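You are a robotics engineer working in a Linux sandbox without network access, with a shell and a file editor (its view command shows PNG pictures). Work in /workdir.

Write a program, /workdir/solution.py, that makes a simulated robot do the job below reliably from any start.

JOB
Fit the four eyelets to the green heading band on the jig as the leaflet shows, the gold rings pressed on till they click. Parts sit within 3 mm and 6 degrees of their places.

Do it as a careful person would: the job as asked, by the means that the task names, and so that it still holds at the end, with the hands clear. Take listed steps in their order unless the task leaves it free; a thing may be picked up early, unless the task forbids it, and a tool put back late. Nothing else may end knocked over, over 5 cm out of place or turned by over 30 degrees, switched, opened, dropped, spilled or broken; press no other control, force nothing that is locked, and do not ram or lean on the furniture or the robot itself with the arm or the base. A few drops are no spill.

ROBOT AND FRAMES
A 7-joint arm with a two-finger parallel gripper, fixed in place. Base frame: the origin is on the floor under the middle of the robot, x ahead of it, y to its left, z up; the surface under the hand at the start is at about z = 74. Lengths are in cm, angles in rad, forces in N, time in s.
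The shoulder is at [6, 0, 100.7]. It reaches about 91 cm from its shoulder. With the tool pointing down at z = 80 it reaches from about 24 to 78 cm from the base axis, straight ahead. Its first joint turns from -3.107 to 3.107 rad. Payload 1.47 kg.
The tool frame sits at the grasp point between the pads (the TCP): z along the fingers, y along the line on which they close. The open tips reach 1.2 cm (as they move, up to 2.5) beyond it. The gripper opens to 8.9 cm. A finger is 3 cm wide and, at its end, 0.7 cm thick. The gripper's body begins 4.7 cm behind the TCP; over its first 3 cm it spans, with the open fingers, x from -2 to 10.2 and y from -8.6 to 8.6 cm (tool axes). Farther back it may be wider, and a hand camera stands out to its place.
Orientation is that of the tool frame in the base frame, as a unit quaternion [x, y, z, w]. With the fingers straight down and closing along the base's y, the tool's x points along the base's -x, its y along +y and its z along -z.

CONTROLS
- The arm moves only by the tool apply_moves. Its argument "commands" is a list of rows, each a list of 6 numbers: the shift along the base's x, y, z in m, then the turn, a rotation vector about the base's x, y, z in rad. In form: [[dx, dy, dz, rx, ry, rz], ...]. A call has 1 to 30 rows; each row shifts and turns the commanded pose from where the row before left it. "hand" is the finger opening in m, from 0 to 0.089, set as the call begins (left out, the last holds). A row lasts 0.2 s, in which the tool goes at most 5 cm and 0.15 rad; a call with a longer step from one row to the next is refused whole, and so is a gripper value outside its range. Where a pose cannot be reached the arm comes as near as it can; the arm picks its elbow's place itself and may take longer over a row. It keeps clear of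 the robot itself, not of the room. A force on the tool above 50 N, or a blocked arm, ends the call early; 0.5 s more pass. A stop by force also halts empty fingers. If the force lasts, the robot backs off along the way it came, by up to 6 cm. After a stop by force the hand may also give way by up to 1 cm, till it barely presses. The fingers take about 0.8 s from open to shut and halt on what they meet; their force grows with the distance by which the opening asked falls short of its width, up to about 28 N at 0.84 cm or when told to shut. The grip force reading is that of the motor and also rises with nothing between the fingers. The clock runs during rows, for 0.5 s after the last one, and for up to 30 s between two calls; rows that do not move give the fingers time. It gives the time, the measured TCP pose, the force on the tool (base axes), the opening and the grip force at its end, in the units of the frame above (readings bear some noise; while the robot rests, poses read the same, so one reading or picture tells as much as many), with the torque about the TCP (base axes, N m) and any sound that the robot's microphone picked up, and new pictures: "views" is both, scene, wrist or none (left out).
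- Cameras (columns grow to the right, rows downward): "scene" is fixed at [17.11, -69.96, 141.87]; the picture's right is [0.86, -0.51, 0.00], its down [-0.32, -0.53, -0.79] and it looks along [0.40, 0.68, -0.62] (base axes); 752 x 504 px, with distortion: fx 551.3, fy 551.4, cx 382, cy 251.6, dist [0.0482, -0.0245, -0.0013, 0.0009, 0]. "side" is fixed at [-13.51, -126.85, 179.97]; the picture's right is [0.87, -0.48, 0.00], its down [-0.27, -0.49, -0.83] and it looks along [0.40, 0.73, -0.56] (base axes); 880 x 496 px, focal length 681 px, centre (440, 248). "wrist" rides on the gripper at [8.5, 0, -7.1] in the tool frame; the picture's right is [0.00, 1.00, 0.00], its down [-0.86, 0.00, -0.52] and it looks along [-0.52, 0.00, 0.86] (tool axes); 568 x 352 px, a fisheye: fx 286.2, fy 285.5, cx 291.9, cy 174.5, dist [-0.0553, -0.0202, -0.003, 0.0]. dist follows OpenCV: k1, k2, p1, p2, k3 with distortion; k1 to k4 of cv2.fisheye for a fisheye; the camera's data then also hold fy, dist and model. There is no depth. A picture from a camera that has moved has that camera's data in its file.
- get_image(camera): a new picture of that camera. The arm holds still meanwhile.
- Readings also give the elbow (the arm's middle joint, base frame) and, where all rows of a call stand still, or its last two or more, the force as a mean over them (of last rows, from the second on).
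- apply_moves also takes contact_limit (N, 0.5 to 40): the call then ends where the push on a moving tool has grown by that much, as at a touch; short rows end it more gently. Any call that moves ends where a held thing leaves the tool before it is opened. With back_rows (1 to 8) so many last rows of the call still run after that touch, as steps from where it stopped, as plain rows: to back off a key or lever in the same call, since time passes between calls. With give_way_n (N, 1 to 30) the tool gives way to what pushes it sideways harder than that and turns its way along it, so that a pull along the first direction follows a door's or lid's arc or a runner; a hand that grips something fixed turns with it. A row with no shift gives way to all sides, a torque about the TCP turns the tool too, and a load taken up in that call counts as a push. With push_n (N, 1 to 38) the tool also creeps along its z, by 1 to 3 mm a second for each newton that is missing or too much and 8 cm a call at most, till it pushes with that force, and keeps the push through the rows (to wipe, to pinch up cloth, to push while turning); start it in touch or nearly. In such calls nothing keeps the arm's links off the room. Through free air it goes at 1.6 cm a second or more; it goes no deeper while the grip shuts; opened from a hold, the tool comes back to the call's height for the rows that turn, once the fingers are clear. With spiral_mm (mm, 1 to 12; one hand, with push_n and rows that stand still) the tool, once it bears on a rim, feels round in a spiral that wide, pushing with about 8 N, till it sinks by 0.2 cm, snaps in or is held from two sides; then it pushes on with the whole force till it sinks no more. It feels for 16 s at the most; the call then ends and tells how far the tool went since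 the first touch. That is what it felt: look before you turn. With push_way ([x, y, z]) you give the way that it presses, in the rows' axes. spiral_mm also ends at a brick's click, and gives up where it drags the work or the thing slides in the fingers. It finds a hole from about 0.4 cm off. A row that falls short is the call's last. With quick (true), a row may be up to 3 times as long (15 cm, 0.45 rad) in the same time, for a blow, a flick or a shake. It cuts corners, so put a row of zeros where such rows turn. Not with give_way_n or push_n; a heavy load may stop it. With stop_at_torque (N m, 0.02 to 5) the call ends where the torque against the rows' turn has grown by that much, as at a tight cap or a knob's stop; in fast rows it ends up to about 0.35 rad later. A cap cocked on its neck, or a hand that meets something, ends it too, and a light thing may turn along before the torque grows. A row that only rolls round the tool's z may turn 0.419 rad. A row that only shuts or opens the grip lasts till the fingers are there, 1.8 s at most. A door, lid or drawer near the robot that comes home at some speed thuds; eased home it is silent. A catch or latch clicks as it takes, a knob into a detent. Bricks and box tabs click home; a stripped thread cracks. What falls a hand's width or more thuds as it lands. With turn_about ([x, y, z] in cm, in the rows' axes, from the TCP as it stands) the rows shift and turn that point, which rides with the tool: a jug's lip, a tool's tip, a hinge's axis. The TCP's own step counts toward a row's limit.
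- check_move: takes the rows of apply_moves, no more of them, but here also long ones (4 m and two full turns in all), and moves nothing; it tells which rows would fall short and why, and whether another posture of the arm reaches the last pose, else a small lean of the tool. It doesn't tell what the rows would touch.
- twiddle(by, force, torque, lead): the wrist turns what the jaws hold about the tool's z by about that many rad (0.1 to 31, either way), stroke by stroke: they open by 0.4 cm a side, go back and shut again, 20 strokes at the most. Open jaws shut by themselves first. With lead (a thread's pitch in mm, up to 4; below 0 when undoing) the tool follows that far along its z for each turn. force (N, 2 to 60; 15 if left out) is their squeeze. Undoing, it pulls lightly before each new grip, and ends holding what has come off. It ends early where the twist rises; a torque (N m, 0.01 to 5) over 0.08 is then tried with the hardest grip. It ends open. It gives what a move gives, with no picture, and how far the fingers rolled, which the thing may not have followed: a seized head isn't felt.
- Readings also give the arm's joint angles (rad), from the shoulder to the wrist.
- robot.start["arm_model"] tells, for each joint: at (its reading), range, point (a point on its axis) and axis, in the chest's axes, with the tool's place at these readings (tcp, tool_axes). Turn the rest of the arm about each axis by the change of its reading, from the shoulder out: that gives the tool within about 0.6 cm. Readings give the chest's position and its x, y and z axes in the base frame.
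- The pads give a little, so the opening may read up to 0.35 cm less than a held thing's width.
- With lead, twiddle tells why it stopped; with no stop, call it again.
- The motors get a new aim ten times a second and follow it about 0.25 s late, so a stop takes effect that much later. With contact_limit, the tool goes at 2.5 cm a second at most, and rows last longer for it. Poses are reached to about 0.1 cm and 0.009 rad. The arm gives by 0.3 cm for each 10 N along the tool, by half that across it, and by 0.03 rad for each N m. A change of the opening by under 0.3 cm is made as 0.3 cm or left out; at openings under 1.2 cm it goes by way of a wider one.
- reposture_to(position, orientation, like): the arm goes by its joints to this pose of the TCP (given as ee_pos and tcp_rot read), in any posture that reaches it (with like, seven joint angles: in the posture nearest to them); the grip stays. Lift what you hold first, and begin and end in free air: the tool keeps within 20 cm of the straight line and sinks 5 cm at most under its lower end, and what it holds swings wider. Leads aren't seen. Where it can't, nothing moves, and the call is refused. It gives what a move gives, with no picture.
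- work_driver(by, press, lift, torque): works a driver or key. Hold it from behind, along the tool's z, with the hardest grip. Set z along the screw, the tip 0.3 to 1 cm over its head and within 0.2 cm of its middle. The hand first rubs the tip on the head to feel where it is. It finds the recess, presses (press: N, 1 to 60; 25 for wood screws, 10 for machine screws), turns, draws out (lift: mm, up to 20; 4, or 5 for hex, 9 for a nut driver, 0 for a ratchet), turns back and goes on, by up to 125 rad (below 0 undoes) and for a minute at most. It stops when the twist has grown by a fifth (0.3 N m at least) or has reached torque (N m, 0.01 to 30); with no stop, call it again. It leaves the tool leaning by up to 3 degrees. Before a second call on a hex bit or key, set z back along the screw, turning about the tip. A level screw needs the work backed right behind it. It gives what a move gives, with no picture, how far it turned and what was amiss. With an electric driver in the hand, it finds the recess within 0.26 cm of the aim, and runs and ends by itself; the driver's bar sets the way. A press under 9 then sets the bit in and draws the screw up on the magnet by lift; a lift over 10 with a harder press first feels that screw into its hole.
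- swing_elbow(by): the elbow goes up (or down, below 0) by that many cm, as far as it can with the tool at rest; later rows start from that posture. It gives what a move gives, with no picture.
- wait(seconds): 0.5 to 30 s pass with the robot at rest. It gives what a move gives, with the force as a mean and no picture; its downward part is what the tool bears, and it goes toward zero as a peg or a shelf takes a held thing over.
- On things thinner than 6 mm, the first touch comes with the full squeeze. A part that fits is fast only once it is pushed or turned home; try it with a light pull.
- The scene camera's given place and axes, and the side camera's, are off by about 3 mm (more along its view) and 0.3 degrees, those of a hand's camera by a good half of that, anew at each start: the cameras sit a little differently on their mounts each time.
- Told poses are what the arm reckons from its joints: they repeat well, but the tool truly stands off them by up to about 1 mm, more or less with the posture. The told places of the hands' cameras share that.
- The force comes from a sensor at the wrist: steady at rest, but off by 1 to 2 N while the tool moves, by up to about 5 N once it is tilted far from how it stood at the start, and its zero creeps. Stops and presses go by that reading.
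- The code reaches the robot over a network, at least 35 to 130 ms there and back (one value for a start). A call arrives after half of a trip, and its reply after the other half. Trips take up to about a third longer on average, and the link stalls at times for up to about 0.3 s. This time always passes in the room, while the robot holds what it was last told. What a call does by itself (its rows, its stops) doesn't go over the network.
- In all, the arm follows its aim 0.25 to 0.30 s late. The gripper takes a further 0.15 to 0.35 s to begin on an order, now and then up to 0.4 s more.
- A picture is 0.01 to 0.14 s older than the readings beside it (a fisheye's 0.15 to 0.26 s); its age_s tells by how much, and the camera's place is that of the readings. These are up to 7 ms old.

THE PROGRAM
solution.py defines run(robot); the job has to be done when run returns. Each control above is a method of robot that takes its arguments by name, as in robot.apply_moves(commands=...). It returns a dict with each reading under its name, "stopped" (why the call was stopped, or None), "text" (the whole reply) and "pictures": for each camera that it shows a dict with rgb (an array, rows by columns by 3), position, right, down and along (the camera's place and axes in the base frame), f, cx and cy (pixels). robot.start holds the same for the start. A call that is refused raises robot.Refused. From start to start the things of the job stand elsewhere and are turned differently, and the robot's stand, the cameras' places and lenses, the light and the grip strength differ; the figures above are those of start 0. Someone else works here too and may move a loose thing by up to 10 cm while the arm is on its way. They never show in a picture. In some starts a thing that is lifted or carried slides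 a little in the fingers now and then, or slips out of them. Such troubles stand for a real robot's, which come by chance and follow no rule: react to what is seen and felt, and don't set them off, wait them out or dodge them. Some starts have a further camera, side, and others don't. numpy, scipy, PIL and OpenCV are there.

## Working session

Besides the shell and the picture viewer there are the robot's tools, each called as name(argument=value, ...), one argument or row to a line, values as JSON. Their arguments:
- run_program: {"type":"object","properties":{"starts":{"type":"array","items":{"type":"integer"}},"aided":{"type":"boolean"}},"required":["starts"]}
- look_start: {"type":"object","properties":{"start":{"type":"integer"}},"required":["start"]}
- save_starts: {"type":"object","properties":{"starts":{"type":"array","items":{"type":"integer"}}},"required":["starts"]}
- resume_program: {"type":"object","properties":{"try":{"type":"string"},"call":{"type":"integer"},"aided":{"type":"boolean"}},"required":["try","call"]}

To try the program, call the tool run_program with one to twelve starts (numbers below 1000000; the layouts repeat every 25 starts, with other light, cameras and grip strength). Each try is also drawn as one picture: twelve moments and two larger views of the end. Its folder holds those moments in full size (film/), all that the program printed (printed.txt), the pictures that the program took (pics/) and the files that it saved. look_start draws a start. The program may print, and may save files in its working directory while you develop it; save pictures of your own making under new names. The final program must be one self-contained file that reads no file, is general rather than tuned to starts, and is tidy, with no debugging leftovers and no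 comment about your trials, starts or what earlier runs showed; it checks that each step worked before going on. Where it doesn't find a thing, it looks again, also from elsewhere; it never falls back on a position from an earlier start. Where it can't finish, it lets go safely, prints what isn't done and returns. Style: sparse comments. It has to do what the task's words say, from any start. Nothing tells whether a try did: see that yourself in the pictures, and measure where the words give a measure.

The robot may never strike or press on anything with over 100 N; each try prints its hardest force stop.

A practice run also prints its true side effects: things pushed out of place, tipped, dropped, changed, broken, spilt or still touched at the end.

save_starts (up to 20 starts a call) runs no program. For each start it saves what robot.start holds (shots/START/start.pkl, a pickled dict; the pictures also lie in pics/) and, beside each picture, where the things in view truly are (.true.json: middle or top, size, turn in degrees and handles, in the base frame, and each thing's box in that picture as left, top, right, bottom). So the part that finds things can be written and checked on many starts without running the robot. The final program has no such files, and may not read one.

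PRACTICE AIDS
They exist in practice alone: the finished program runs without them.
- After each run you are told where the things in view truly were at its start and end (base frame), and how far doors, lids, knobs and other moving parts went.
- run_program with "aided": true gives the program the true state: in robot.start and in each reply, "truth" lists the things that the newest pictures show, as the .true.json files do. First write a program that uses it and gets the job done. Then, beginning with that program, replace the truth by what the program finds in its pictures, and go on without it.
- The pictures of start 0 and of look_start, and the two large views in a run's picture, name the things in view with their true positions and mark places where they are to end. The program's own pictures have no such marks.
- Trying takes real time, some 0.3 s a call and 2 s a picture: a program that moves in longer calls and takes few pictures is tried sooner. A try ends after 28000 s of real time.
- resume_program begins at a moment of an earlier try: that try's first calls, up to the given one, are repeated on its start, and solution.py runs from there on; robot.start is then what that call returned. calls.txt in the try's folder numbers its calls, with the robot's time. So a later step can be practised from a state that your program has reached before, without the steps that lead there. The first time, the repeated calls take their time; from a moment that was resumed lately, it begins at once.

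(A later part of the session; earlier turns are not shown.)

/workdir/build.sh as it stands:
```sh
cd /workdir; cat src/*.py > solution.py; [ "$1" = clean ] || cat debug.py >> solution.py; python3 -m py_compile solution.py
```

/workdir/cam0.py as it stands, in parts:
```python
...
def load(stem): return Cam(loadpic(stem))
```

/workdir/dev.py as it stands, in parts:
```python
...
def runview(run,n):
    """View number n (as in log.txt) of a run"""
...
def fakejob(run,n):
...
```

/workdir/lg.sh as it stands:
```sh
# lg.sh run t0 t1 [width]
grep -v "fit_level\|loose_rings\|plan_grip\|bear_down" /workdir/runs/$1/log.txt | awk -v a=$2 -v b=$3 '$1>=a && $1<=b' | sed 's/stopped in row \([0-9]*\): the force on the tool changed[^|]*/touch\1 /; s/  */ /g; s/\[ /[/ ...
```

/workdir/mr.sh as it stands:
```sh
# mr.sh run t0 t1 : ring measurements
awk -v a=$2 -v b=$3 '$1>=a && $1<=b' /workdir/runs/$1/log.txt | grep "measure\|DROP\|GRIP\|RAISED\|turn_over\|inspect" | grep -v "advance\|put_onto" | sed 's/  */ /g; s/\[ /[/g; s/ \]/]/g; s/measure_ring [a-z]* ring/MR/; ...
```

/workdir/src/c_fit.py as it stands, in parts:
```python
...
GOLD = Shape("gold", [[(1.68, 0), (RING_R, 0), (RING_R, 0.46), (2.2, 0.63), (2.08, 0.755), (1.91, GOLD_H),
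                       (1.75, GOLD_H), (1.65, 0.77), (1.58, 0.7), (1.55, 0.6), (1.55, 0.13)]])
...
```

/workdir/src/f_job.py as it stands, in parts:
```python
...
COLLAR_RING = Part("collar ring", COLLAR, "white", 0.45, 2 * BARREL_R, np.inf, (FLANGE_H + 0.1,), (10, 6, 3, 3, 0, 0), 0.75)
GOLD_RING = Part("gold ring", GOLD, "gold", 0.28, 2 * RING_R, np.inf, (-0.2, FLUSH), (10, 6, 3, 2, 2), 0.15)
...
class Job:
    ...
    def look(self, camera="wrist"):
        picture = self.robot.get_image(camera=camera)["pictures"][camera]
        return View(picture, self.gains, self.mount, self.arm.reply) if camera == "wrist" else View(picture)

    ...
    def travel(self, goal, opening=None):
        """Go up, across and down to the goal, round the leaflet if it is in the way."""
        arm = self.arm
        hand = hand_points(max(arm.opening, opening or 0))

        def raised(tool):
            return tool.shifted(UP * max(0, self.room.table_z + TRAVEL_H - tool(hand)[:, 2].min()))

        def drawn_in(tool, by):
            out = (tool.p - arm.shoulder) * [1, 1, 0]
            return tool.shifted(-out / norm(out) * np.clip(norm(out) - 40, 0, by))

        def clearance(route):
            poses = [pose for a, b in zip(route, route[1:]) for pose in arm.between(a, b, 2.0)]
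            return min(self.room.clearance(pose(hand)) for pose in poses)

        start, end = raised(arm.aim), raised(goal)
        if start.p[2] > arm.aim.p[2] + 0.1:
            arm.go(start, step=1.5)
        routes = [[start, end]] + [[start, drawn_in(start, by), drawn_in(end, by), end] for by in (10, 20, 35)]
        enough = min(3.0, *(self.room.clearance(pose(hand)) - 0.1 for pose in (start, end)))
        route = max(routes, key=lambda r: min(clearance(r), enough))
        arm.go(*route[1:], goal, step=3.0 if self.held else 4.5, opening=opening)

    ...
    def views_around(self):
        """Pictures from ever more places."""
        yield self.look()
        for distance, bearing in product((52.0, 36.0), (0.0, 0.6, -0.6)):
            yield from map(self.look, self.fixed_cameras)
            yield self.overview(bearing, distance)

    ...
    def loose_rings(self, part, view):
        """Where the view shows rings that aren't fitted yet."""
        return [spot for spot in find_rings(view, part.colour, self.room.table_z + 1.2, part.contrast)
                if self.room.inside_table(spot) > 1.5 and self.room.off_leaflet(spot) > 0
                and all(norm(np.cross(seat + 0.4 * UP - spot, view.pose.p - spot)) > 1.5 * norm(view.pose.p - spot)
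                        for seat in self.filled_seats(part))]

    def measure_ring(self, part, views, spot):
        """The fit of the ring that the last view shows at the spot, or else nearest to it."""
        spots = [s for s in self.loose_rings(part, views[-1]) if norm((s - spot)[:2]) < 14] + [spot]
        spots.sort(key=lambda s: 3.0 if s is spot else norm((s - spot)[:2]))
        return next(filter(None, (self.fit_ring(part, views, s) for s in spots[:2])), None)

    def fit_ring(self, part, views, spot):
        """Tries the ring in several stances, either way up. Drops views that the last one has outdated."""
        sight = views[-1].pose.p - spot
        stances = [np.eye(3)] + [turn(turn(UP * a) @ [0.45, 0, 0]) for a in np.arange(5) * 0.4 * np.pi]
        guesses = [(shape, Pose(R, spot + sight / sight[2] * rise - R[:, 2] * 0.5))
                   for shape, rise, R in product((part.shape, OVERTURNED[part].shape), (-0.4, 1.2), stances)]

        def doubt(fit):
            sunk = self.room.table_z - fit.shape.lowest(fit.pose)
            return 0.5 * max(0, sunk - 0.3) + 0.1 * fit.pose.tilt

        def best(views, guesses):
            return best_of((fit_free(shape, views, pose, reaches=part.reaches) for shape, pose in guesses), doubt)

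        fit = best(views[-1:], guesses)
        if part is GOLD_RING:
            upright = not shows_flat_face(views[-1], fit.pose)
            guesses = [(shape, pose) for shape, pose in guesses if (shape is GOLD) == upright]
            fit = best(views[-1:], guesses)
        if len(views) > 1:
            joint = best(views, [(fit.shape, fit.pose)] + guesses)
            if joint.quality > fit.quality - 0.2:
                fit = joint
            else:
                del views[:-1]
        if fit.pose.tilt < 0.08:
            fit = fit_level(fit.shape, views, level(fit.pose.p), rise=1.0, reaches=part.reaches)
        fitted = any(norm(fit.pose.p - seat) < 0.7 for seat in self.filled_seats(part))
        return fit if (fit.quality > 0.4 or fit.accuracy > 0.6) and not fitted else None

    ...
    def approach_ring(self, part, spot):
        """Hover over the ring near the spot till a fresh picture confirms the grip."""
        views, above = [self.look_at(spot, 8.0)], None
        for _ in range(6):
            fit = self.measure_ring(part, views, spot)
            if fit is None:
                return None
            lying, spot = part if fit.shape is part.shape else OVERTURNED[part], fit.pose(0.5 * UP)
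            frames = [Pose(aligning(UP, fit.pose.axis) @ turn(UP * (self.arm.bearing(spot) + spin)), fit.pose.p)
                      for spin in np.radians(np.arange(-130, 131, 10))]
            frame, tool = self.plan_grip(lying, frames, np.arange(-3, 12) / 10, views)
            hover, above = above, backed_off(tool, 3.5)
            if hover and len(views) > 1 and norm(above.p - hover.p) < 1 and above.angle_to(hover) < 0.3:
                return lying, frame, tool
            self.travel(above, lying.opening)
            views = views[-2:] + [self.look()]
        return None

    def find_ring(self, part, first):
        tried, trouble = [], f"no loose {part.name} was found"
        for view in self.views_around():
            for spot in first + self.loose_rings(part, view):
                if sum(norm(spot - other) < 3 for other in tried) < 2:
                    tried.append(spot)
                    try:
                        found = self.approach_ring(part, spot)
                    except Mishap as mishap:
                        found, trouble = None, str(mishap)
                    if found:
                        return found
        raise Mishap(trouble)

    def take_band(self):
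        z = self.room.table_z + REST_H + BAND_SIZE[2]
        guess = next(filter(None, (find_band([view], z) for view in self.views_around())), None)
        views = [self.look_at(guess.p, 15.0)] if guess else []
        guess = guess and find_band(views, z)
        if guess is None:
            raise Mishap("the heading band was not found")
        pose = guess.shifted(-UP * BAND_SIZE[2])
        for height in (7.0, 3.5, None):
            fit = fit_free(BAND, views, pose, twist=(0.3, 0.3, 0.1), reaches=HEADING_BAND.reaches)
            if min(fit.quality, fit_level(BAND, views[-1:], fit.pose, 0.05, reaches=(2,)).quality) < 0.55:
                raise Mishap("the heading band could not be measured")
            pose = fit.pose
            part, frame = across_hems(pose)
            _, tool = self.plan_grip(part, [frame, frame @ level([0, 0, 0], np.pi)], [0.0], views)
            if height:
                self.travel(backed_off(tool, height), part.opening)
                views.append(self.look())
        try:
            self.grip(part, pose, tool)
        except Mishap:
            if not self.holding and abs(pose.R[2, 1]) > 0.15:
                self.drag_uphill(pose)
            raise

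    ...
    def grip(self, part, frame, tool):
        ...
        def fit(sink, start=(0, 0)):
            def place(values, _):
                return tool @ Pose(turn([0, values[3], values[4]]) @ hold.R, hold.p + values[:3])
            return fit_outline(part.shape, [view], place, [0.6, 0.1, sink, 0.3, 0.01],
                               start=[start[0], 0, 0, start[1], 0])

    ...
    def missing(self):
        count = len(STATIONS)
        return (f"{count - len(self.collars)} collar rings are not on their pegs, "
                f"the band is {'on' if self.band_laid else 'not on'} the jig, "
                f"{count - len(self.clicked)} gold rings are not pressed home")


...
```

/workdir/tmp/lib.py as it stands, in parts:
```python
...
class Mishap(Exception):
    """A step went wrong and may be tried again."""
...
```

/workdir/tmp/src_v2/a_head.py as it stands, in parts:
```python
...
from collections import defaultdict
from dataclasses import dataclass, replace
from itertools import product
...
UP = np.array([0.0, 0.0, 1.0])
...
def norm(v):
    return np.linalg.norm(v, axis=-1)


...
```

View /workdir/tmp/m.png

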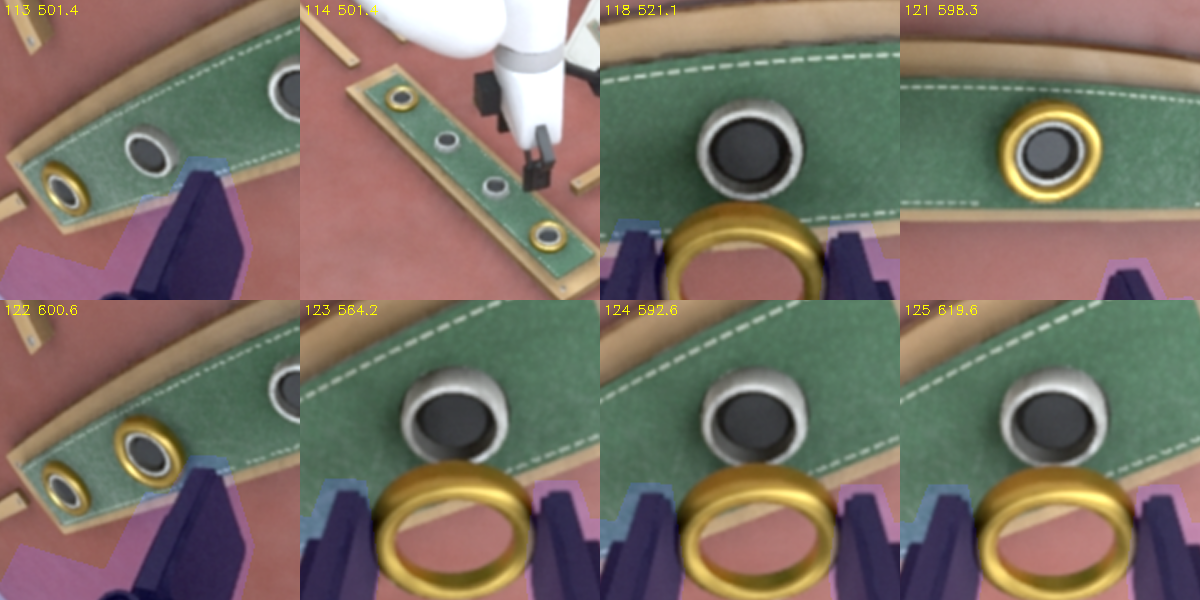

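```bash
cd /workdir && sh lg.sh 024_start54 606 640 200 | grep -v "advance\|approach_ring"; echo; sh lg.sh 024_start51 205 228 200| grep -v "advance\|approach_ring"; echo;  sh lg.sh 019_start35 380 402 200| grep -v "advance\|approach_ring"
```

```text
 606.0 STOP/HEARD stopped in row 9: the held thing left the tool; the commanded pose is now the measured one | [54.73, -18.98, 81.76] F[0.3, 0.3, 0.0] w1.75 g1.9 
 606.0 put_onto RAISED Mishap('stopped in row 9: the held thing left the tool; the commanded pose is now the measured one')
 607.2 let_go -> None 
 611.4 inspect -> {'band': [-15.0], 'gold': [-5.0, 5.0, 15.0]} 
 614.5 measure_ring gold ring [V135wr] [58.2 -22.8 75.19] -> F(P[57.93 -24.83 74.03] ax[-0. 0. 1.] h0.00 GOLD v[-0.14 0.02 -0.3 -0. -0. 0.] q0.91 a0.69) 
 619.3 measure_ring gold ring [V135wr, V136wr] [57.93 -24.83 74.53] -> F(P[57.92 -24.83 74.03] ax[-0. 0. 1.] h0.00 GOLD v[-0.01 -0. -0.02 -0. -0. 0.] q0.91 a0.70) 
 619.3 GRIP gold ring GOLD [57.92 -24.83 74.43] t0 true ([57.9, -24.8, 74.4], 0) hold P[-0.84 -0. 2.48] ax[0.48 0. -0.88] h-0.00
 625.3 feel P[57.89 -24.38 76.62] ax[0.04 -0.48 -0.88] h-1.49 3.00 0.20 -> touch10 | [57.9, -24.42, 76.65] F[1.0, -0.4, -0.1] w5.76 g0.2 
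 628.3 set_opening 0 -> None | [58.12, -24.39, 77.51] F[1.4, 0.2, 7.8] w0.0 g21.8 
 630.5 set_opening 5.80 -> None | [58.08, -24.4, 77.54] F[0.9, -0.1, -1.0] w5.83 g0.1 
 632.5 let_go -> None 
 637.7 untwist -> None | [45.85, -18.62, 91.97] F[0.2, 0.5, 0.0] w5.83 g0.1 

 206.9 measure_ring collar ring [V53wr] [68.6 34. 75.18] -> F(P[68.82 35.49 73.86] ax[-0. -0. 1.] h0.00 COLLAR v[-0.01 -0. -0.03 0. -0. 0.] q0.76 a0.76) 
 209.2 measure_ring collar ring [V53wr, V54wr] [68.82 35.49 74.36] -> F(P[68.82 35.49 73.86] ax[-0. -0. 1.] h0.00 COLLAR v[-0.02 -0. -0.04 0. -0. 0.] q0.42 a0.40) 
 209.2 GRIP collar ring COLLAR [68.82 35.49 74.54] t0 true ([70.1, 27.9, 74.7], 0) hold P[-0.06 -0. 3.1] ax[0.1 -0. -1.] h0.00
 215.2 feel P[68.61 35.37 76.95] ax[0.09 0.05 -1.] h0.51 3.00 0.20 -> None | [68.64, 35.36, 76.96] F[0.2, 0.0, 0.6] w4.32 g0.0 
 216.7 set_opening 0 -> None | [68.65, 35.36, 76.97] F[0.2, 0.0, 0.6] w0.0 g16.8 
 218.4 set_opening 4.30 -> None | [68.65, 35.35, 76.97] F[0.2, -0.2, 0.6] w4.29 g0.0 
 220.3 let_go -> None 
 225.6 inspect -> {'collar': [-15.0, -5.0, 5.0], 'peg': [15.0]} 

 387.9 feel P[39.92 -2.6 76.76] ax[-0.06 -0.58 -0.81] h1.47 3.00 0.20 -> None | [39.93, -2.62, 76.75] F[-0.3, -0.2, -0.1] w5.85 g0.1 
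 389.9 set_opening 0 -> None | [40.01, -2.55, 76.97] F[-1.5, 0.6, 5.3] w3.88 g26.7 
 391.7 set_opening 5.80 -> None | [40.01, -2.53, 77.0] F[-0.4, -0.3, -0.1] w5.75 g0.0 
 391.7 grip RAISED Mishap('the grip on a gold ring failed')
 391.7 turn_over RAISED Mishap('the grip on a gold ring failed')
 393.7 let_go -> None 
 399.5 untwist -> None | [49.82, -3.43, 91.98] F[-0.2, -0.4, 0.3] w5.75 g0.0 
```

```bash
cd /workdir && python3 - <<'E'
p='src/f_job.py'; s=open(p).read()
s=s.replace('''        fit = best(views[-1:], guesses)
        if part is GOLD_RING:''','''        fit = best(views[-1:], guesses)
        if fit.quality < 0.25:
            return None
        if part is GOLD_RING:''')
s=s.replace('''        arm = self.arm
        for _ in range(3):
            exact = self.bring_over''','''        arm = self.arm
        for _ in range(2):
            exact = self.bring_over''')
old=s[s.index('    def find_ring(self'):s.index('    def take_band')]
s=s.replace(old,'''    def find_ring(self, part, first):
        tried = []
        for view in self.views_around():
            for spot in first + self.loose_rings(part, view):
                if sum(norm(spot - other) < 3 for other in tried) < 2:
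                    tried.append(spot)
                    with suppress(Mishap):
                        return self.approach_ring(part, spot)
        raise Mishap(f"no loose {part.name} was found where it can be gripped")

''')
s=s.replace('''            if fit is None:
                return None
            lying, spot''','''            if fit is None:
                break
            lying, spot''')
s=s.replace('''            views = views[-2:] + [self.look()]
        return None
''','''            views = views[-2:] + [self.look()]
        raise Mishap(f"a {part.name} was lost from sight")
''')
s=s.replace('''        found = self.approach_ring(part, spot)
        if found is None:
            raise Mishap(f"a {part.name} was lost from sight")
        lying = found[0]
        self.grip(*found)
''','''        lying, frame, tool = self.approach_ring(part, spot)
        self.grip(lying, frame, tool)
''')
s=s.replace('collar rings are not on their pegs','collar rings are not seen on their pegs')
open(p,'w').write(s)
p='src/a_head.py'; s=open(p).read()
s=s.replace('from dataclasses','from contextlib import suppress\nfrom dataclasses')
open(p,'w').write(s)
E
cat > tmp/t.py <<'E'
from dev import *
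run='024_start51'; job=fakejob(run,54); job.collars={-15.,-5.,5.}
V=[runview(run,53),runview(run,54)]; f=job.measure_ring(COLLAR_RING,V,np.array([68.82,35.49,74.36])); print(len(V),f and (f.pose.p,f.quality))
run='024_start56'; job=fakejob(run,54); job.collars={-15.,-5.}
V=[runview(run,54)]; f=job.measure_ring(COLLAR_RING,V,np.array([49,-.8,75.2])); print(len(V),f and (f.pose.p,f.quality))
O=pickle.load(open('tmp/golds.pkl','rb')); bad=0
for o in O:
    if o['tilt']>5 or o['kind']!='GOLD':
        job=fakejob(o['run'],o['ns'][-1]); f=job.fit_ring(GOLD_RING,[runview(o['run'],n) for n in o['ns']],o['p']+0.5*UP)
        print(o['run'],o['ns'],o['tilt'],f and (f.shape is GOLD,round(np.degrees(f.pose.tilt)),(f.pose(0.4*UP)-o['centre']).round(2),round(f.quality,2)))
E
python3 tmp/t.py | sed 's/np.float64//; s/array//; s/  */ /g'
```

```text
2 None
1 (([50.257, -1.197, 75.12 ]), (0.276250344104786))
022_start38 [107] 22 (True, 22, ([-0.07, 0.02, -0.38]), (0.78))
022_start38 [107, 108] 22 (True, 22, ([ 0.04, 0. , -0.23]), (0.82))
022_start39 [89] 166 (False, 15, ([-0.14, 0.04, -0.26]), (0.91))
022_start39 [89, 90] 166 (False, 15, ([-0.09, 0.08, -0.17]), (0.9))
022_start39 [92] 166 (False, 14, ([-0.06, 0.07, -0.19]), (0.91))
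022_start39 [92, 93] 166 (False, 14, ([-0.08, 0.08, -0.21]), (0.91))
022_start39 [107, 108] 0 (True, 0, ([-0.14, -0.05, -0.07]), (0.84))
022_start52 [91] 11 (True, 11, ([-0.13, 0.16, -0.43]), (0.94))
022_start52 [91, 92] 11 (True, 6, ([ 0.08, -0.03, 0.05]), (0.74))
022_start52 [117] 0 (True, 0, ([ 0.02, 0.06, -0.06]), (0.96))
022_start55 [89] 11 (True, 8, ([-0.21, -0.02, -0.43]), (0.9))
022_start55 [89, 90] 11 (True, 9, ([-0.15, -0.02, -0.35]), (0.87))
022_start57 [91] 21 (True, 28, ([ 0.23, -0.18, 0.19]), (0.83))
022_start57 [91, 92] 21 (True, 20, ([ 0.05, -0.01, -0.14]), (0.74))
022_start57 [91, 92, 93] 21 (True, 20, ([ 0.05, -0.04, -0.13]), (0.76))
024_start50 [125] 0 (True, 9, ([-0.11, -0.01, 0.15]), (0.94))
024_start51 [89] 19 (True, 14, ([-0.46, 0.1 , -0.65]), (0.82))
024_start51 [89, 90] 19 (True, 17, ([-0.15, 0.12, -0.23]), (0.83))
024_start51 [115] 0 (True, 5, ([-0.08, 0.1 , -0.05]), (0.94))
024_start53 [107] 166 (False, 18, ([ 0.03, -0.09, 0.14]), (0.85))
024_start53 [107, 108] 166 (False, 15, ([-0.11, -0.01, -0.29]), (0.81))
024_start53 [110] 166 (False, 15, ([-0.12, -0.02, -0.27]), (0.86))
024_start53 [110, 111] 166 (False, 15, ([-0.12, 0. , -0.29]), (0.83))
024_start53 [141] 0 (True, 5, ([-0.17, -0.13, -0.01]), (0.97))
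024_start54 [109] 12 (True, 9, ([-0.23, -0.02, -0.37]), (0.9))
024_start54 [109, 110] 12 (True, 10, ([-0.14, -0.04, -0.2 ]), (0.84))
024_start54 [118] 14 (True, 13, ([ 0.1 , -0. , 0.14]), (0.97))
024_start54 [118, 119] 14 (True, 14, ([ 0.03, 0.04, -0. ]), (0.92))
024_start59 [105] 0 (True, 7, ([-0.14, 0. , -0.03]), (0.93))
024_start59 [118] 10 (True, 10, ([-0.17, -0.07, -0.2 ]), (0.81))
024_start59 [118, 119] 10 (True, 10, ([-0.09, -0.09, -0.08]), (0.76))
024_start59 [136] 180 (False, 6, ([ 0.18, -0.11, 0.66]), (0.87))
024_start59 [136, 137] 180 (False, 0, ([-0.07, -0.05, -0.03]), (0.72))
024_start59 [143] 180 (False, 13, ([-0.15, 0.03, 0.07]), (0.77))
024_start59 [143, 144] 180 (False, 13, ([-0.17, 0.03, 0.03]), (0.68))
024_start59 [150] 180 (False, 0, ([-0.05, -0.06, -0.04]), (0.95))
024_start59 [150, 151] 180 (False, 0, ([-0.13, -0.07, -0.24]), (0.76))
024_start59 [153] 180 (False, 0, ([-0.02, -0.09, 0.04]), (0.92))
024_start59 [153, 154] 180 (False, 0, ([-0.05, -0.08, -0.05]), (0.8))
```

```bash
cd /workdir && sed -i 's/        if fit.quality < 0.25:/        if max(fit.quality, fit.accuracy) < 0.3:/' src/f_job.py && cat resume.py && grep -n " 19[0-9]\.[0-9]" runs/024_start56/calls.txt | cut -c1-110 | head
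```

```text
"""python3 resume.py RUN N : appends to solution.py a start-up that takes over RUN's survey and does N steps"""
import sys
from dev import *
run,N=sys.argv[1],int(sys.argv[2])
M=pickle.load(open(f'runs/{run}/meta.pkl','rb')); job=fakejob(run,1); r=job.room; m=M[-1]
out=find_table([runview(run,n) for n in range(1,6)],74)
open('solution.py','a').write(f'''
def _survey(self):
    r=self.room; r.jig=level({r.jig.p.tolist()},np.pi/2); r.leaflet=level({r.leaflet.p.tolist()},{r.leaflet.heading}); r.table_z={r.table_z}
    r.outline=np.array({out.round(1).tolist()}); self.mount=Pose(np.array({m['mount'][0].tolist()}),np.array({m['mount'][1].tolist()})); self.gains=np.array({m['gains'].tolist()})
    self.clicked={sys.argv[3] if len(sys.argv)>3 else 'set()'}; self.band_laid={len(sys.argv)>3}
Job.survey=_survey
def _exp(robot):
    robot.start['pictures']={{c:robot.get_image(camera=c)['pictures'][c] for c in ('wrist','scene')}}
    job=Job(robot); job.survey(); job.let_go()
    for _ in range({N}):
        try: job.advance()
        except Mishap: job.let_go()
_run=_exp
''')
133:133 192.4 s apply_moves
134:134 193.7 s apply_moves
135:135 194.7 s apply_moves
136:136 196.7 s apply_moves
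137:137 196.7 s get_image
138:138 198.9 s apply_moves
139:139 199.0 s get_image
140:140 199.1 s get_image
```

```bash
cd /workdir && sh build.sh && python3 resume.py 024_start56 3
```

```text
(no output)
```

resume_program(
  try="024_start56",
  call=136,
  aided=true,
)

```text
start 56: the program ran to its end; ended at 336 s after 97 calls; force stops 0; side effects: none; picture: runs/025_start56/film.png
truly, at the start (base frame, cm): collar ring middle [47.6, 25.6, 74.7], turned 60.0 degrees; collar ring middle [44.2, 35.8, 74.7], turned 81.0 degrees; collar ring middle [70.3, 26.4, 74.7], turned -40.0 degrees; collar ring middle [72.2, 35.1, 74.7], turned -129.0 degrees; heading band middle [68.2, 0.0, 75.8], turned -90.0 degrees; face ring middle [55.2, -32.3, 75.3], turned -84.0 degrees; face ring middle [55.2, -39.5, 75.3], turned -90.0 degrees; face ring middle [63.9, -31.9, 75.3], turned -99.0 degrees; face ring middle [64.0, -39.6, 75.3], turned -96.0 degrees
truly, at the end (base frame, cm): collar ring middle [55.2, 5.0, 76.2], turned 45.0 degrees; collar ring middle [55.3, 15.0, 76.2], turned 66.0 degrees; collar ring middle [55.2, -15.0, 76.2], turned -87.0 degrees; collar ring middle [55.2, -5.0, 76.2], turned -111.0 degrees; heading band middle [68.2, 0.0, 75.8], turned -90.0 degrees; face ring middle [55.2, -32.3, 75.3], turned -84.0 degrees; face ring middle [55.2, -39.5, 75.3], turned -90.0 degrees; face ring middle [63.9, -31.9, 75.3], turned -99.0 degrees; face ring middle [64.0, -39.6, 75.3], turned -96.0 degrees; eyelet leaflet middle [89.8, -9.6, 87.3], turned -90.0 degrees
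206s a collar ring was lost from sight; 212s a collar ring was lost from sight; 223s a collar ring was lost from sight; 239s a collar ring was lost from sight; 259s a collar ring was lost from sight; 263s no loose collar ring was found where it can b cpu 16
```

```bash
cd /workdir && sh mr.sh 025_start56 190 340 | grep -v RAISED
```

```text
 201.4 inspect -> {'peg': [5.0, 15.0], 'collar': [-15.0, -5.0]} 
 203.4 MR [V4] [49. -1.2 75.21] -> F(P[50.25 -1.18 75.1] ax[-0. 0. 1.] COLLAR q0.32 a0.75) 
 206.0 MR [V4, V5] [50.25 -1.18 75.6] -> None 
 209.8 MR [V7] [48.2 0.4 75.21] -> F(P[50.27 -1.22 75.16] ax[-0. 0. 1.] COLLAR q0.32 a0.76) 
 211.9 MR [V7, V8] [50.27 -1.22 75.66] -> None 
 223.2 MR [V13] [95. 12.8 75.21] -> None 
 239.4 MR [V18] [81.8 -48. 75.21] -> None 
 256.6 MR [V21] [68.2 -5.6 75.21] -> F(P[68.98 -5.35 77.09] ax[0.37 -0.02 0.93] OVERTURNED q0.41 a0.35) 
 258.8 MR [V21, V22] [69.16 -5.36 77.55] -> None 
 269.6 inspect -> {'collar': [-15.0, -5.0], 'peg': [5.0, 15.0]} 
 271.9 MR [V28] [48.6 0.4 75.21] -> F(P[50.25 -1.21 75.1] ax[-0. 0. 1.] COLLAR q0.35 a0.77) 
 274.1 MR [V28, V29] [50.25 -1.21 75.6] -> F(P[50.31 -1.19 75.31] ax[-0. 0. 1.] COLLAR q0.35 a0.64) 
 274.1 GRIP collar ring COLLAR [50.31 -1.19 75.99] t0 true ([50.4, -1.1, 76.2], 2) 
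 303.5 STOP/HEARD stopped in row 6: it sank and bears again, or is held from two sides; the commanded pose is now the measured one | [55.53,
 310.1 inspect -> {'peg': [5.0], 'collar': [-15.0, -5.0, 15.0]} 
 312.1 MR [V35] [49. -1.2 75.21] -> F(P[48.3 -0.75 73.79] ax[0. -0. 1.] COLLAR q0.61 a0.85) 
 314.5 MR [V35, V36] [48.3 -0.75 74.29] -> F(P[48.37 -0.77 73.93] ax[0. -0. 1.] COLLAR q0.65 a0.82) 
 314.5 GRIP collar ring COLLAR [48.37 -0.77 74.61] t0 true ([48.4, -0.7, 74.7], 0) 
```

```bash
cd /workdir && sed -i 's/fit.quality > 0.4 or fit.accuracy > 0.6/fit.quality > 0.4 or fit.accuracy > 0.5/' src/f_job.py && sh build.sh && rm -rf tmp/src_v3 && cp -r src tmp/src_v3
```

```text
(no output)
```

run_program(
  starts=[26,27,32,60,61,62,63,75,78,79,80,81],
  aided=true,
)

```text
start 26: the program ran to its end; ended at 654 s after 440 calls; force stops 0; side effects: none; picture: runs/026_start26/film.png
truly, at the start (base frame, cm): collar ring middle [45.9, 19.7, 74.7], turned -178.0 degrees; collar ring middle [63.8, 18.6, 75.6], turned 99.0 degrees; collar ring middle [68.9, 35.4, 74.7], turned -123.0 degrees; collar ring middle [88.6, 16.6, 74.7], turned 77.0 degrees; heading band middle [68.2, -10.0, 75.8], turned -90.0 degrees; face ring middle [55.2, -41.5, 75.3], turned -90.0 degrees; face ring middle [54.5, -50.7, 75.3], turned -91.0 degrees; face ring middle [64.3, -40.8, 75.3], turned -94.0 degrees; face ring middle [64.2, -49.8, 75.3], turned -96.0 degrees
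truly, at the end (base frame, cm): collar ring middle [55.2, -25.0, 76.2], turned 127.0 degrees; collar ring middle [55.1, -15.0, 76.2], turned 40.0 degrees; collar ring middle [55.2, 5.0, 76.2], turned -147.0 degrees; collar ring middle [55.2, -5.1, 76.2], turned 61.0 degrees; heading band middle [55.2, -10.1, 76.1], turned -90.0 degrees; face ring middle [55.2, 5.0, 76.7], turned -14.0 degrees; face ring middle [55.2, -5.1, 76.7], turned -11.0 degrees; face ring middle [55.2, -25.0, 76.7], turned 22.0 degrees; face ring middle [55.1, -15.0, 76.7], turned -50.0 degrees; eyelet leaflet middle [87.4, -21.0, 87.3], turned -95.0 degrees
All four eyelets are fitted and have clicked.
73s SLIP; 104s the grip on a collar ring failed; 139s a collar ring could not be made out between t; 217s turn_over; snap17; snap14; snap18; snap19 cpu 48

start 27: the program ran to its end; ended at 453 s after 319 calls; force stops 1, the hardest at 50 N; side effects: none; picture: runs/026_start27/film.png
truly, at the start (base frame, cm): collar ring middle [81.5, 30.9, 74.7], turned -49.0 degrees; collar ring middle [73.5, 26.4, 74.7], turned 96.0 degrees; collar ring middle [40.2, 27.6, 74.7], turned -92.0 degrees; collar ring middle [41.4, 6.7, 74.7], turned -39.0 degrees; heading band middle [68.2, 0.0, 75.8], turned -90.0 degrees; face ring middle [55.1, -32.8, 75.3], turned -91.0 degrees; face ring middle [55.2, -39.5, 75.3], turned -90.0 degrees; face ring middle [64.1, -31.5, 75.3], turned -87.0 degrees; face ring middle [65.1, -38.8, 75.3], turned -90.0 degrees
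truly, at the end (base frame, cm): collar ring middle [55.2, 5.0, 76.2], turned -66.0 degrees; collar ring middle [55.3, 15.0, 76.2], turned 91.0 degrees; collar ring middle [55.2, -5.0, 76.2], turned -136.0 degrees; collar ring middle [55.1, -15.0, 76.2], turned -67.0 degrees; heading band middle [55.3, -0.1, 76.1], turned -90.0 degrees; face ring middle [55.3, 15.0, 76.7], turned 0.0 degrees; face ring middle [55.2, -5.0, 76.7], turned -26.0 degrees; face ring middle [55.2, 5.0, 76.7], turned -12.0 degrees; face ring middle [55.1, -15.0, 76.7], turned -56.0 degrees; eyelet leaflet middle [90.1, 0.0, 87.3], turned -84.0 degrees
All four eyelets are fitted and have clicked.
snap28; snap21; snap17; snap27 cpu 28

start 32: the program ran to its end; ended at 444 s after 303 calls; force stops 0; side effects: none; picture: runs/026_start32/film.png
truly, at the start (base frame, cm): collar ring middle [77.3, 29.8, 74.7], turned -167.0 degrees; collar ring middle [42.6, 24.1, 74.7], turned 157.0 degrees; collar ring middle [35.5, 37.6, 74.7], turned -109.0 degrees; collar ring middle [62.9, 31.2, 75.5], turned 20.0 degrees; heading band middle [68.2, 0.0, 75.8], turned -90.0 degrees; face ring middle [54.6, -30.6, 75.3], turned -93.0 degrees; face ring middle [55.2, -39.5, 75.3], turned -90.0 degrees; face ring middle [63.9, -31.4, 75.3], turned -80.0 degrees; face ring middle [64.0, -38.0, 75.3], turned -89.0 degrees
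truly, at the end (base frame, cm): collar ring middle [55.2, 15.0, 76.2], turned -173.0 degrees; collar ring middle [55.2, -15.0, 76.2], turned 108.0 degrees; collar ring middle [55.2, -5.0, 76.2], turned -167.0 degrees; collar ring middle [55.2, 5.0, 76.2], turned 16.0 degrees; heading band middle [55.2, 0.0, 76.1], turned -90.0 degrees; face ring middle [55.2, 15.0, 76.7], turned 7.0 degrees; face ring middle [55.2, 5.0, 76.7], turned -13.0 degrees; face ring middle [55.2, -5.0, 76.7], turned -25.0 degrees; face ring middle [55.2, -15.0, 76.7], turned -33.0 degrees; eyelet leaflet middle [88.0, -0.9, 87.3], turned -105.0 degrees
All four eyelets are fitted and have clicked.
snap20; snap18; snap15; snap17 cpu 28

start 60: the program ran to its end; ended at 464 s after 325 calls; force stops 0; side effects: none; picture: runs/026_start60/film.png
truly, at the start (base frame, cm): collar ring middle [49.3, 47.1, 74.7], turned -132.0 degrees; collar ring middle [72.1, 26.4, 74.7], turned 37.0 degrees; collar ring middle [76.6, 37.6, 74.7], turned -144.0 degrees; collar ring middle [81.8, 16.8, 74.7], turned -54.0 degrees; heading band middle [68.2, 0.0, 75.8], turned -90.0 degrees; face ring middle [55.5, -33.1, 75.3], turned -96.0 degrees; face ring middle [55.2, -39.5, 75.3], turned -90.0 degrees; face ring middle [64.2, -33.1, 75.3], turned -85.0 degrees; face ring middle [64.2, -39.8, 75.3], turned -90.0 degrees
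truly, at the end (base frame, cm): collar ring middle [55.1, -15.0, 76.2], turned 162.0 degrees; collar ring middle [55.2, -5.0, 76.2], turned 10.0 degrees; collar ring middle [55.2, 5.0, 76.2], turned -166.0 degrees; collar ring middle [55.2, 15.0, 76.2], turned -19.0 degrees; heading band middle [55.2, 0.0, 76.1], turned -90.0 degrees; face ring middle [55.2, 15.0, 76.7], turned -6.0 degrees; face ring middle [55.2, -5.0, 76.7], turned -25.0 degrees; face ring middle [55.2, 5.0, 76.7], turned -9.0 degrees; face ring middle [55.1, -15.0, 76.7], turned -34.0 degrees; eyelet leaflet middle [84.5, -10.6, 87.3], turned -95.0 degrees
All four eyelets are fitted and have clicked.
snap29; snap13; snap24; snap23 cpu 29

start 61: the program ran to its end; ended at 541 s after 350 calls; force stops 0; side effects: none; picture: runs/026_start61/film.png
truly, at the start (base frame, cm): collar ring middle [72.7, 41.5, 74.7], turned 170.0 degrees; collar ring middle [57.6, 45.1, 75.2], turned -31.0 degrees; collar ring middle [35.0, 11.8, 74.7], turned 5.0 degrees; collar ring middle [71.0, 26.7, 74.7], turned -175.0 degrees; heading band middle [68.2, 0.0, 75.8], turned -90.0 degrees; face ring middle [55.5, -31.6, 75.3], turned -91.0 degrees; face ring middle [55.0, -39.6, 75.3], turned -98.0 degrees; face ring middle [64.3, -32.8, 75.3], turned -84.0 degrees; face ring middle [64.2, -40.7, 75.3], turned -98.0 degrees
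truly, at the end (base frame, cm): collar ring middle [55.2, 5.0, 76.2], turned 142.0 degrees; collar ring middle [55.2, -15.0, 76.2], turned -82.0 degrees; collar ring middle [55.1, -5.0, 76.2], turned 8.0 degrees; collar ring middle [55.2, 15.0, 76.2], turned -175.0 degrees; heading band middle [55.3, 0.0, 76.1], turned -90.0 degrees; face ring middle [55.2, 15.0, 76.7], turned 9.0 degrees; face ring middle [55.2, 5.0, 76.7], turned -23.0 degrees; face ring middle [55.1, -5.0, 76.7], turned -23.0 degrees; face ring middle [55.2, -15.0, 76.7], turned -31.0 degrees; eyelet leaflet middle [90.7, -1.5, 87.3], turned -94.0 degrees
All four eyelets are fitted and have clicked.
87s SLIP; snap17; snap18; 428s a gold ring would not go on; snap14; snap19 cpu 30

start 62: the program ran to its end; ended at 447 s after 319 calls; force stops 0; side effects: none; picture: runs/026_start62/film.png
truly, at the start (base frame, cm): collar ring middle [55.4, 24.8, 74.7], turned -102.0 degrees; collar ring middle [48.0, 39.6, 74.7], turned 159.0 degrees; collar ring middle [47.0, 24.1, 74.7], turned -167.0 degrees; collar ring middle [67.4, 48.1, 74.7], turned -169.0 degrees; heading band middle [73.2, 0.0, 75.8], turned -90.0 degrees; face ring middle [60.5, -32.2, 75.3], turned -87.0 degrees; face ring middle [60.2, -39.5, 75.3], turned -90.0 degrees; face ring middle [69.7, -30.9, 75.3], turned -92.0 degrees; face ring middle [69.9, -39.4, 75.3], turned -92.0 degrees
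truly, at the end (base frame, cm): collar ring middle [60.2, 5.0, 76.2], turned -40.0 degrees; collar ring middle [60.2, -5.0, 76.2], turned 109.0 degrees; collar ring middle [60.1, -15.0, 76.2], turned 129.0 degrees; collar ring middle [60.2, 15.0, 76.2], turned -179.0 degrees; heading band middle [60.2, 0.1, 76.1], turned -91.0 degrees; face ring middle [60.2, 15.0, 76.7], turned 1.0 degrees; face ring middle [60.2, 5.0, 76.7], turned -15.0 degrees; face ring middle [60.2, -5.0, 76.7], turned -43.0 degrees; face ring middle [60.1, -15.0, 76.7], turned -58.0 degrees; eyelet leaflet middle [94.7, 9.1, 87.3], turned -81.0 degrees
All four eyelets are fitted and have clicked.
snap26; snap25; snap18; snap18 cpu 28

start 63: the program ran to its end; ended at 505 s after 338 calls; force stops 0; side effects: none; picture: runs/026_start63/film.png
truly, at the start (base frame, cm): collar ring middle [46.3, 34.1, 74.7], turned 29.0 degrees; collar ring middle [64.2, 41.6, 75.6], turned -158.0 degrees; collar ring middle [76.3, 36.6, 74.7], turned -108.0 degrees; collar ring middle [81.5, 17.7, 74.7], turned 128.0 degrees; heading band middle [68.2, 0.0, 75.8], turned -90.0 degrees; face ring middle [55.8, -33.2, 75.3], turned -92.0 degrees; face ring middle [55.4, -40.2, 75.3], turned -93.0 degrees; face ring middle [64.4, -31.0, 75.3], turned -93.0 degrees; face ring middle [64.3, -40.0, 75.3], turned -86.0 degrees
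truly, at the end (base frame, cm): collar ring middle [55.1, -15.0, 76.2], turned -28.0 degrees; collar ring middle [55.1, 5.0, 76.2], turned 173.0 degrees; collar ring middle [55.1, 15.0, 76.2], turned -120.0 degrees; collar ring middle [55.2, -5.0, 76.2], turned 89.0 degrees; heading band middle [55.2, 0.0, 76.1], turned -90.0 degrees; face ring middle [55.1, 15.0, 76.7], turned -2.0 degrees; face ring middle [55.1, -15.0, 76.7], turned -41.0 degrees; face ring middle [55.1, 5.0, 76.7], turned -18.0 degrees; face ring middle [55.2, -5.0, 76.7], turned -26.0 degrees; eyelet leaflet middle [91.4, -10.8, 87.3], turned -83.0 degrees
All four eyelets are fitted and have clicked.
116s SLIP; snap17; snap27; snap17; snap21 cpu 31

start 75: the program ran to its end; ended at 497 s after 344 calls; force stops 0; side effects: none; picture: runs/026_start75/film.png
truly, at the start (base frame, cm): collar ring middle [72.4, 28.0, 74.7], turned -176.0 degrees; collar ring middle [40.9, 36.4, 74.7], turned 6.0 degrees; collar ring middle [58.6, 46.5, 74.7], turned 36.0 degrees; collar ring middle [74.4, 40.4, 74.7], turned 58.0 degrees; heading band middle [68.2, 0.0, 75.8], turned -90.0 degrees; face ring middle [55.2, -32.7, 75.3], turned -80.0 degrees; face ring middle [55.2, -39.5, 75.3], turned -90.0 degrees; face ring middle [63.9, -30.4, 75.3], turned -94.0 degrees; face ring middle [64.2, -39.8, 75.3], turned -90.0 degrees
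truly, at the end (base frame, cm): collar ring middle [55.2, -15.0, 76.2], turned 146.0 degrees; collar ring middle [55.2, 15.0, 76.2], turned -28.0 degrees; collar ring middle [55.2, 5.0, 76.2], turned 1.0 degrees; collar ring middle [55.1, -5.0, 76.2], turned 22.0 degrees; heading band middle [55.2, 0.0, 76.1], turned -90.0 degrees; face ring middle [55.2, 15.0, 76.7], turned 4.0 degrees; face ring middle [55.2, -15.0, 76.7], turned -36.0 degrees; face ring middle [55.2, 5.0, 76.7], turned -8.0 degrees; face ring middle [55.1, -5.0, 76.7], turned -30.0 degrees; eyelet leaflet middle [92.8, -10.2, 87.3], turned -88.0 degrees
All four eyelets are fitted and have clicked.
113s SLIP; 204s a collar ring was lost from sight; snap26; snap24; snap24; snap17 cpu 32

start 78: the program ran to its end; ended at 635 s after 425 calls; force stops 0; side effects: none; picture: runs/026_start78/film.png
truly, at the start (base frame, cm): collar ring middle [37.4, 8.1, 74.7], turned 81.0 degrees; collar ring middle [72.9, 32.1, 74.7], turned 45.0 degrees; collar ring middle [65.5, 21.7, 75.5], turned -141.0 degrees; collar ring middle [54.5, 29.8, 75.6], turned -141.0 degrees; heading band middle [68.2, -10.0, 75.8], turned -90.0 degrees; face ring middle [54.9, -41.9, 75.3], turned -84.0 degrees; face ring middle [55.2, -49.5, 75.3], turned -90.0 degrees; face ring middle [64.3, -40.6, 75.3], turned -90.0 degrees; face ring middle [63.8, -47.9, 75.3], turned -91.0 degrees
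truly, at the end (base frame, cm): collar ring middle [55.1, -15.0, 76.2], turned 36.0 degrees; collar ring middle [55.2, -5.0, 76.2], turned 3.0 degrees; collar ring middle [55.2, 5.0, 76.2], turned -156.0 degrees; collar ring middle [55.2, -25.0, 76.2], turned 167.0 degrees; heading band middle [55.2, -10.1, 76.1], turned -90.0 degrees; face ring middle [55.2, -25.0, 76.7], turned 54.0 degrees; face ring middle [55.1, -15.0, 76.7], turned -33.0 degrees; face ring middle [55.2, 5.0, 76.7], turned -13.0 degrees; face ring middle [55.2, -5.0, 76.7], turned -25.0 degrees; eyelet leaflet middle [88.3, -3.6, 87.3], turned -78.0 degrees
All four eyelets are fitted and have clicked.
366s the grip on a gold ring failed; snap21; snap27; snap18; snap26 cpu 32

start 79: the program ran to its end; ended at 468 s after 325 calls; force stops 0; side effects: none; picture: runs/026_start79/film.png
truly, at the start (base frame, cm): collar ring middle [61.6, 49.1, 74.7], turned 48.0 degrees; collar ring middle [45.8, 32.8, 74.7], turned 20.0 degrees; collar ring middle [45.5, 15.1, 74.7], turned -50.0 degrees; collar ring middle [80.4, 37.6, 74.7], turned -55.0 degrees; heading band middle [68.2, 0.0, 75.8], turned -90.0 degrees; face ring middle [55.2, -31.5, 75.3], turned -90.0 degrees; face ring middle [54.7, -38.7, 75.3], turned -92.0 degrees; face ring middle [64.2, -31.8, 75.3], turned -90.0 degrees; face ring middle [64.2, -39.8, 75.3], turned -90.0 degrees
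truly, at the end (base frame, cm): collar ring middle [55.2, 15.0, 76.2], turned 26.0 degrees; collar ring middle [55.1, -15.0, 76.2], turned -35.0 degrees; collar ring middle [55.2, -5.0, 76.2], turned -77.0 degrees; collar ring middle [55.2, 5.0, 76.2], turned -77.0 degrees; heading band middle [55.2, 0.0, 76.1], turned -90.0 degrees; face ring middle [55.2, 15.0, 76.7], turned 1.0 degrees; face ring middle [55.2, 5.0, 76.7], turned -9.0 degrees; face ring middle [55.2, -5.0, 76.7], turned -27.0 degrees; face ring middle [55.1, -15.0, 76.7], turned -41.0 degrees; eyelet leaflet middle [88.4, 5.2, 87.3], turned -79.0 degrees
All four eyelets are fitted and have clicked.
snap23; snap26; snap18; snap25 cpu 31

start 80: the program ran to its end; ended at 433 s after 306 calls; force stops 0; side effects: none; picture: runs/026_start80/film.png
truly, at the start (base frame, cm): collar ring middle [56.9, 29.2, 75.4], turned -148.0 degrees; collar ring middle [44.2, -0.8, 74.7], turned 74.0 degrees; collar ring middle [47.4, 32.7, 74.7], turned 73.0 degrees; collar ring middle [76.8, 19.5, 74.7], turned -144.0 degrees; heading band middle [68.2, 0.0, 75.8], turned -90.0 degrees; face ring middle [54.6, -30.3, 75.3], turned -91.0 degrees; face ring middle [55.7, -39.8, 75.3], turned -93.0 degrees; face ring middle [64.2, -31.8, 75.3], turned -90.0 degrees; face ring middle [64.5, -40.1, 75.3], turned -90.0 degrees
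truly, at the end (base frame, cm): collar ring middle [55.1, -5.0, 76.2], turned -117.0 degrees; collar ring middle [55.2, 15.0, 76.2], turned 92.0 degrees; collar ring middle [55.1, -15.0, 76.2], turned 19.0 degrees; collar ring middle [55.1, 5.0, 76.2], turned -154.0 degrees; heading band middle [55.2, -0.1, 76.1], turned -90.0 degrees; face ring middle [55.2, 15.0, 76.7], turned 7.0 degrees; face ring middle [55.1, -15.0, 76.7], turned -51.0 degrees; face ring middle [55.1, 5.0, 76.7], turned -15.0 degrees; face ring middle [55.1, -5.0, 76.7], turned -22.0 degrees; eyelet leaflet middle [88.4, -12.1, 87.3], turned -83.0 degrees
All four eyelets are fitted and have clicked.
snap16; snap15; snap17; snap22 cpu 30

start 81: the program ran to its end; ended at 473 s after 320 calls; force stops 1, the hardest at 61 N; side effects: none; picture: runs/026_start81/film.png
truly, at the start (base frame, cm): collar ring middle [47.6, 25.6, 74.7], turned 60.0 degrees; collar ring middle [44.2, 35.8, 74.7], turned 81.0 degrees; collar ring middle [70.3, 26.4, 74.7], turned -40.0 degrees; collar ring middle [72.2, 35.1, 74.7], turned -129.0 degrees; heading band middle [68.2, 0.0, 75.8], turned -90.0 degrees; face ring middle [55.2, -32.3, 75.3], turned -84.0 degrees; face ring middle [55.2, -39.5, 75.3], turned -90.0 degrees; face ring middle [63.9, -31.9, 75.3], turned -99.0 degrees; face ring middle [64.0, -39.6, 75.3], turned -96.0 degrees
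truly, at the end (base frame, cm): collar ring middle [55.1, -15.0, 76.2], turned 11.0 degrees; collar ring middle [55.2, -5.0, 76.2], turned 34.0 degrees; collar ring middle [55.2, 15.0, 76.2], turned 15.0 degrees; collar ring middle [55.2, 5.0, 76.2], turned -143.0 degrees; heading band middle [55.2, 0.1, 76.1], turned -90.0 degrees; face ring middle [55.2, 15.0, 76.7], turned 6.0 degrees; face ring middle [55.1, -15.0, 76.7], turned -37.0 degrees; face ring middle [55.2, 5.0, 76.7], turned -37.0 degrees; face ring middle [55.2, -5.0, 76.7], turned -26.0 degrees; eyelet leaflet middle [88.7, -9.2, 87.3], turned -87.0 degrees
All four eyelets are fitted and have clicked.
snap20; snap27; snap18; snap23 cpu 32
```

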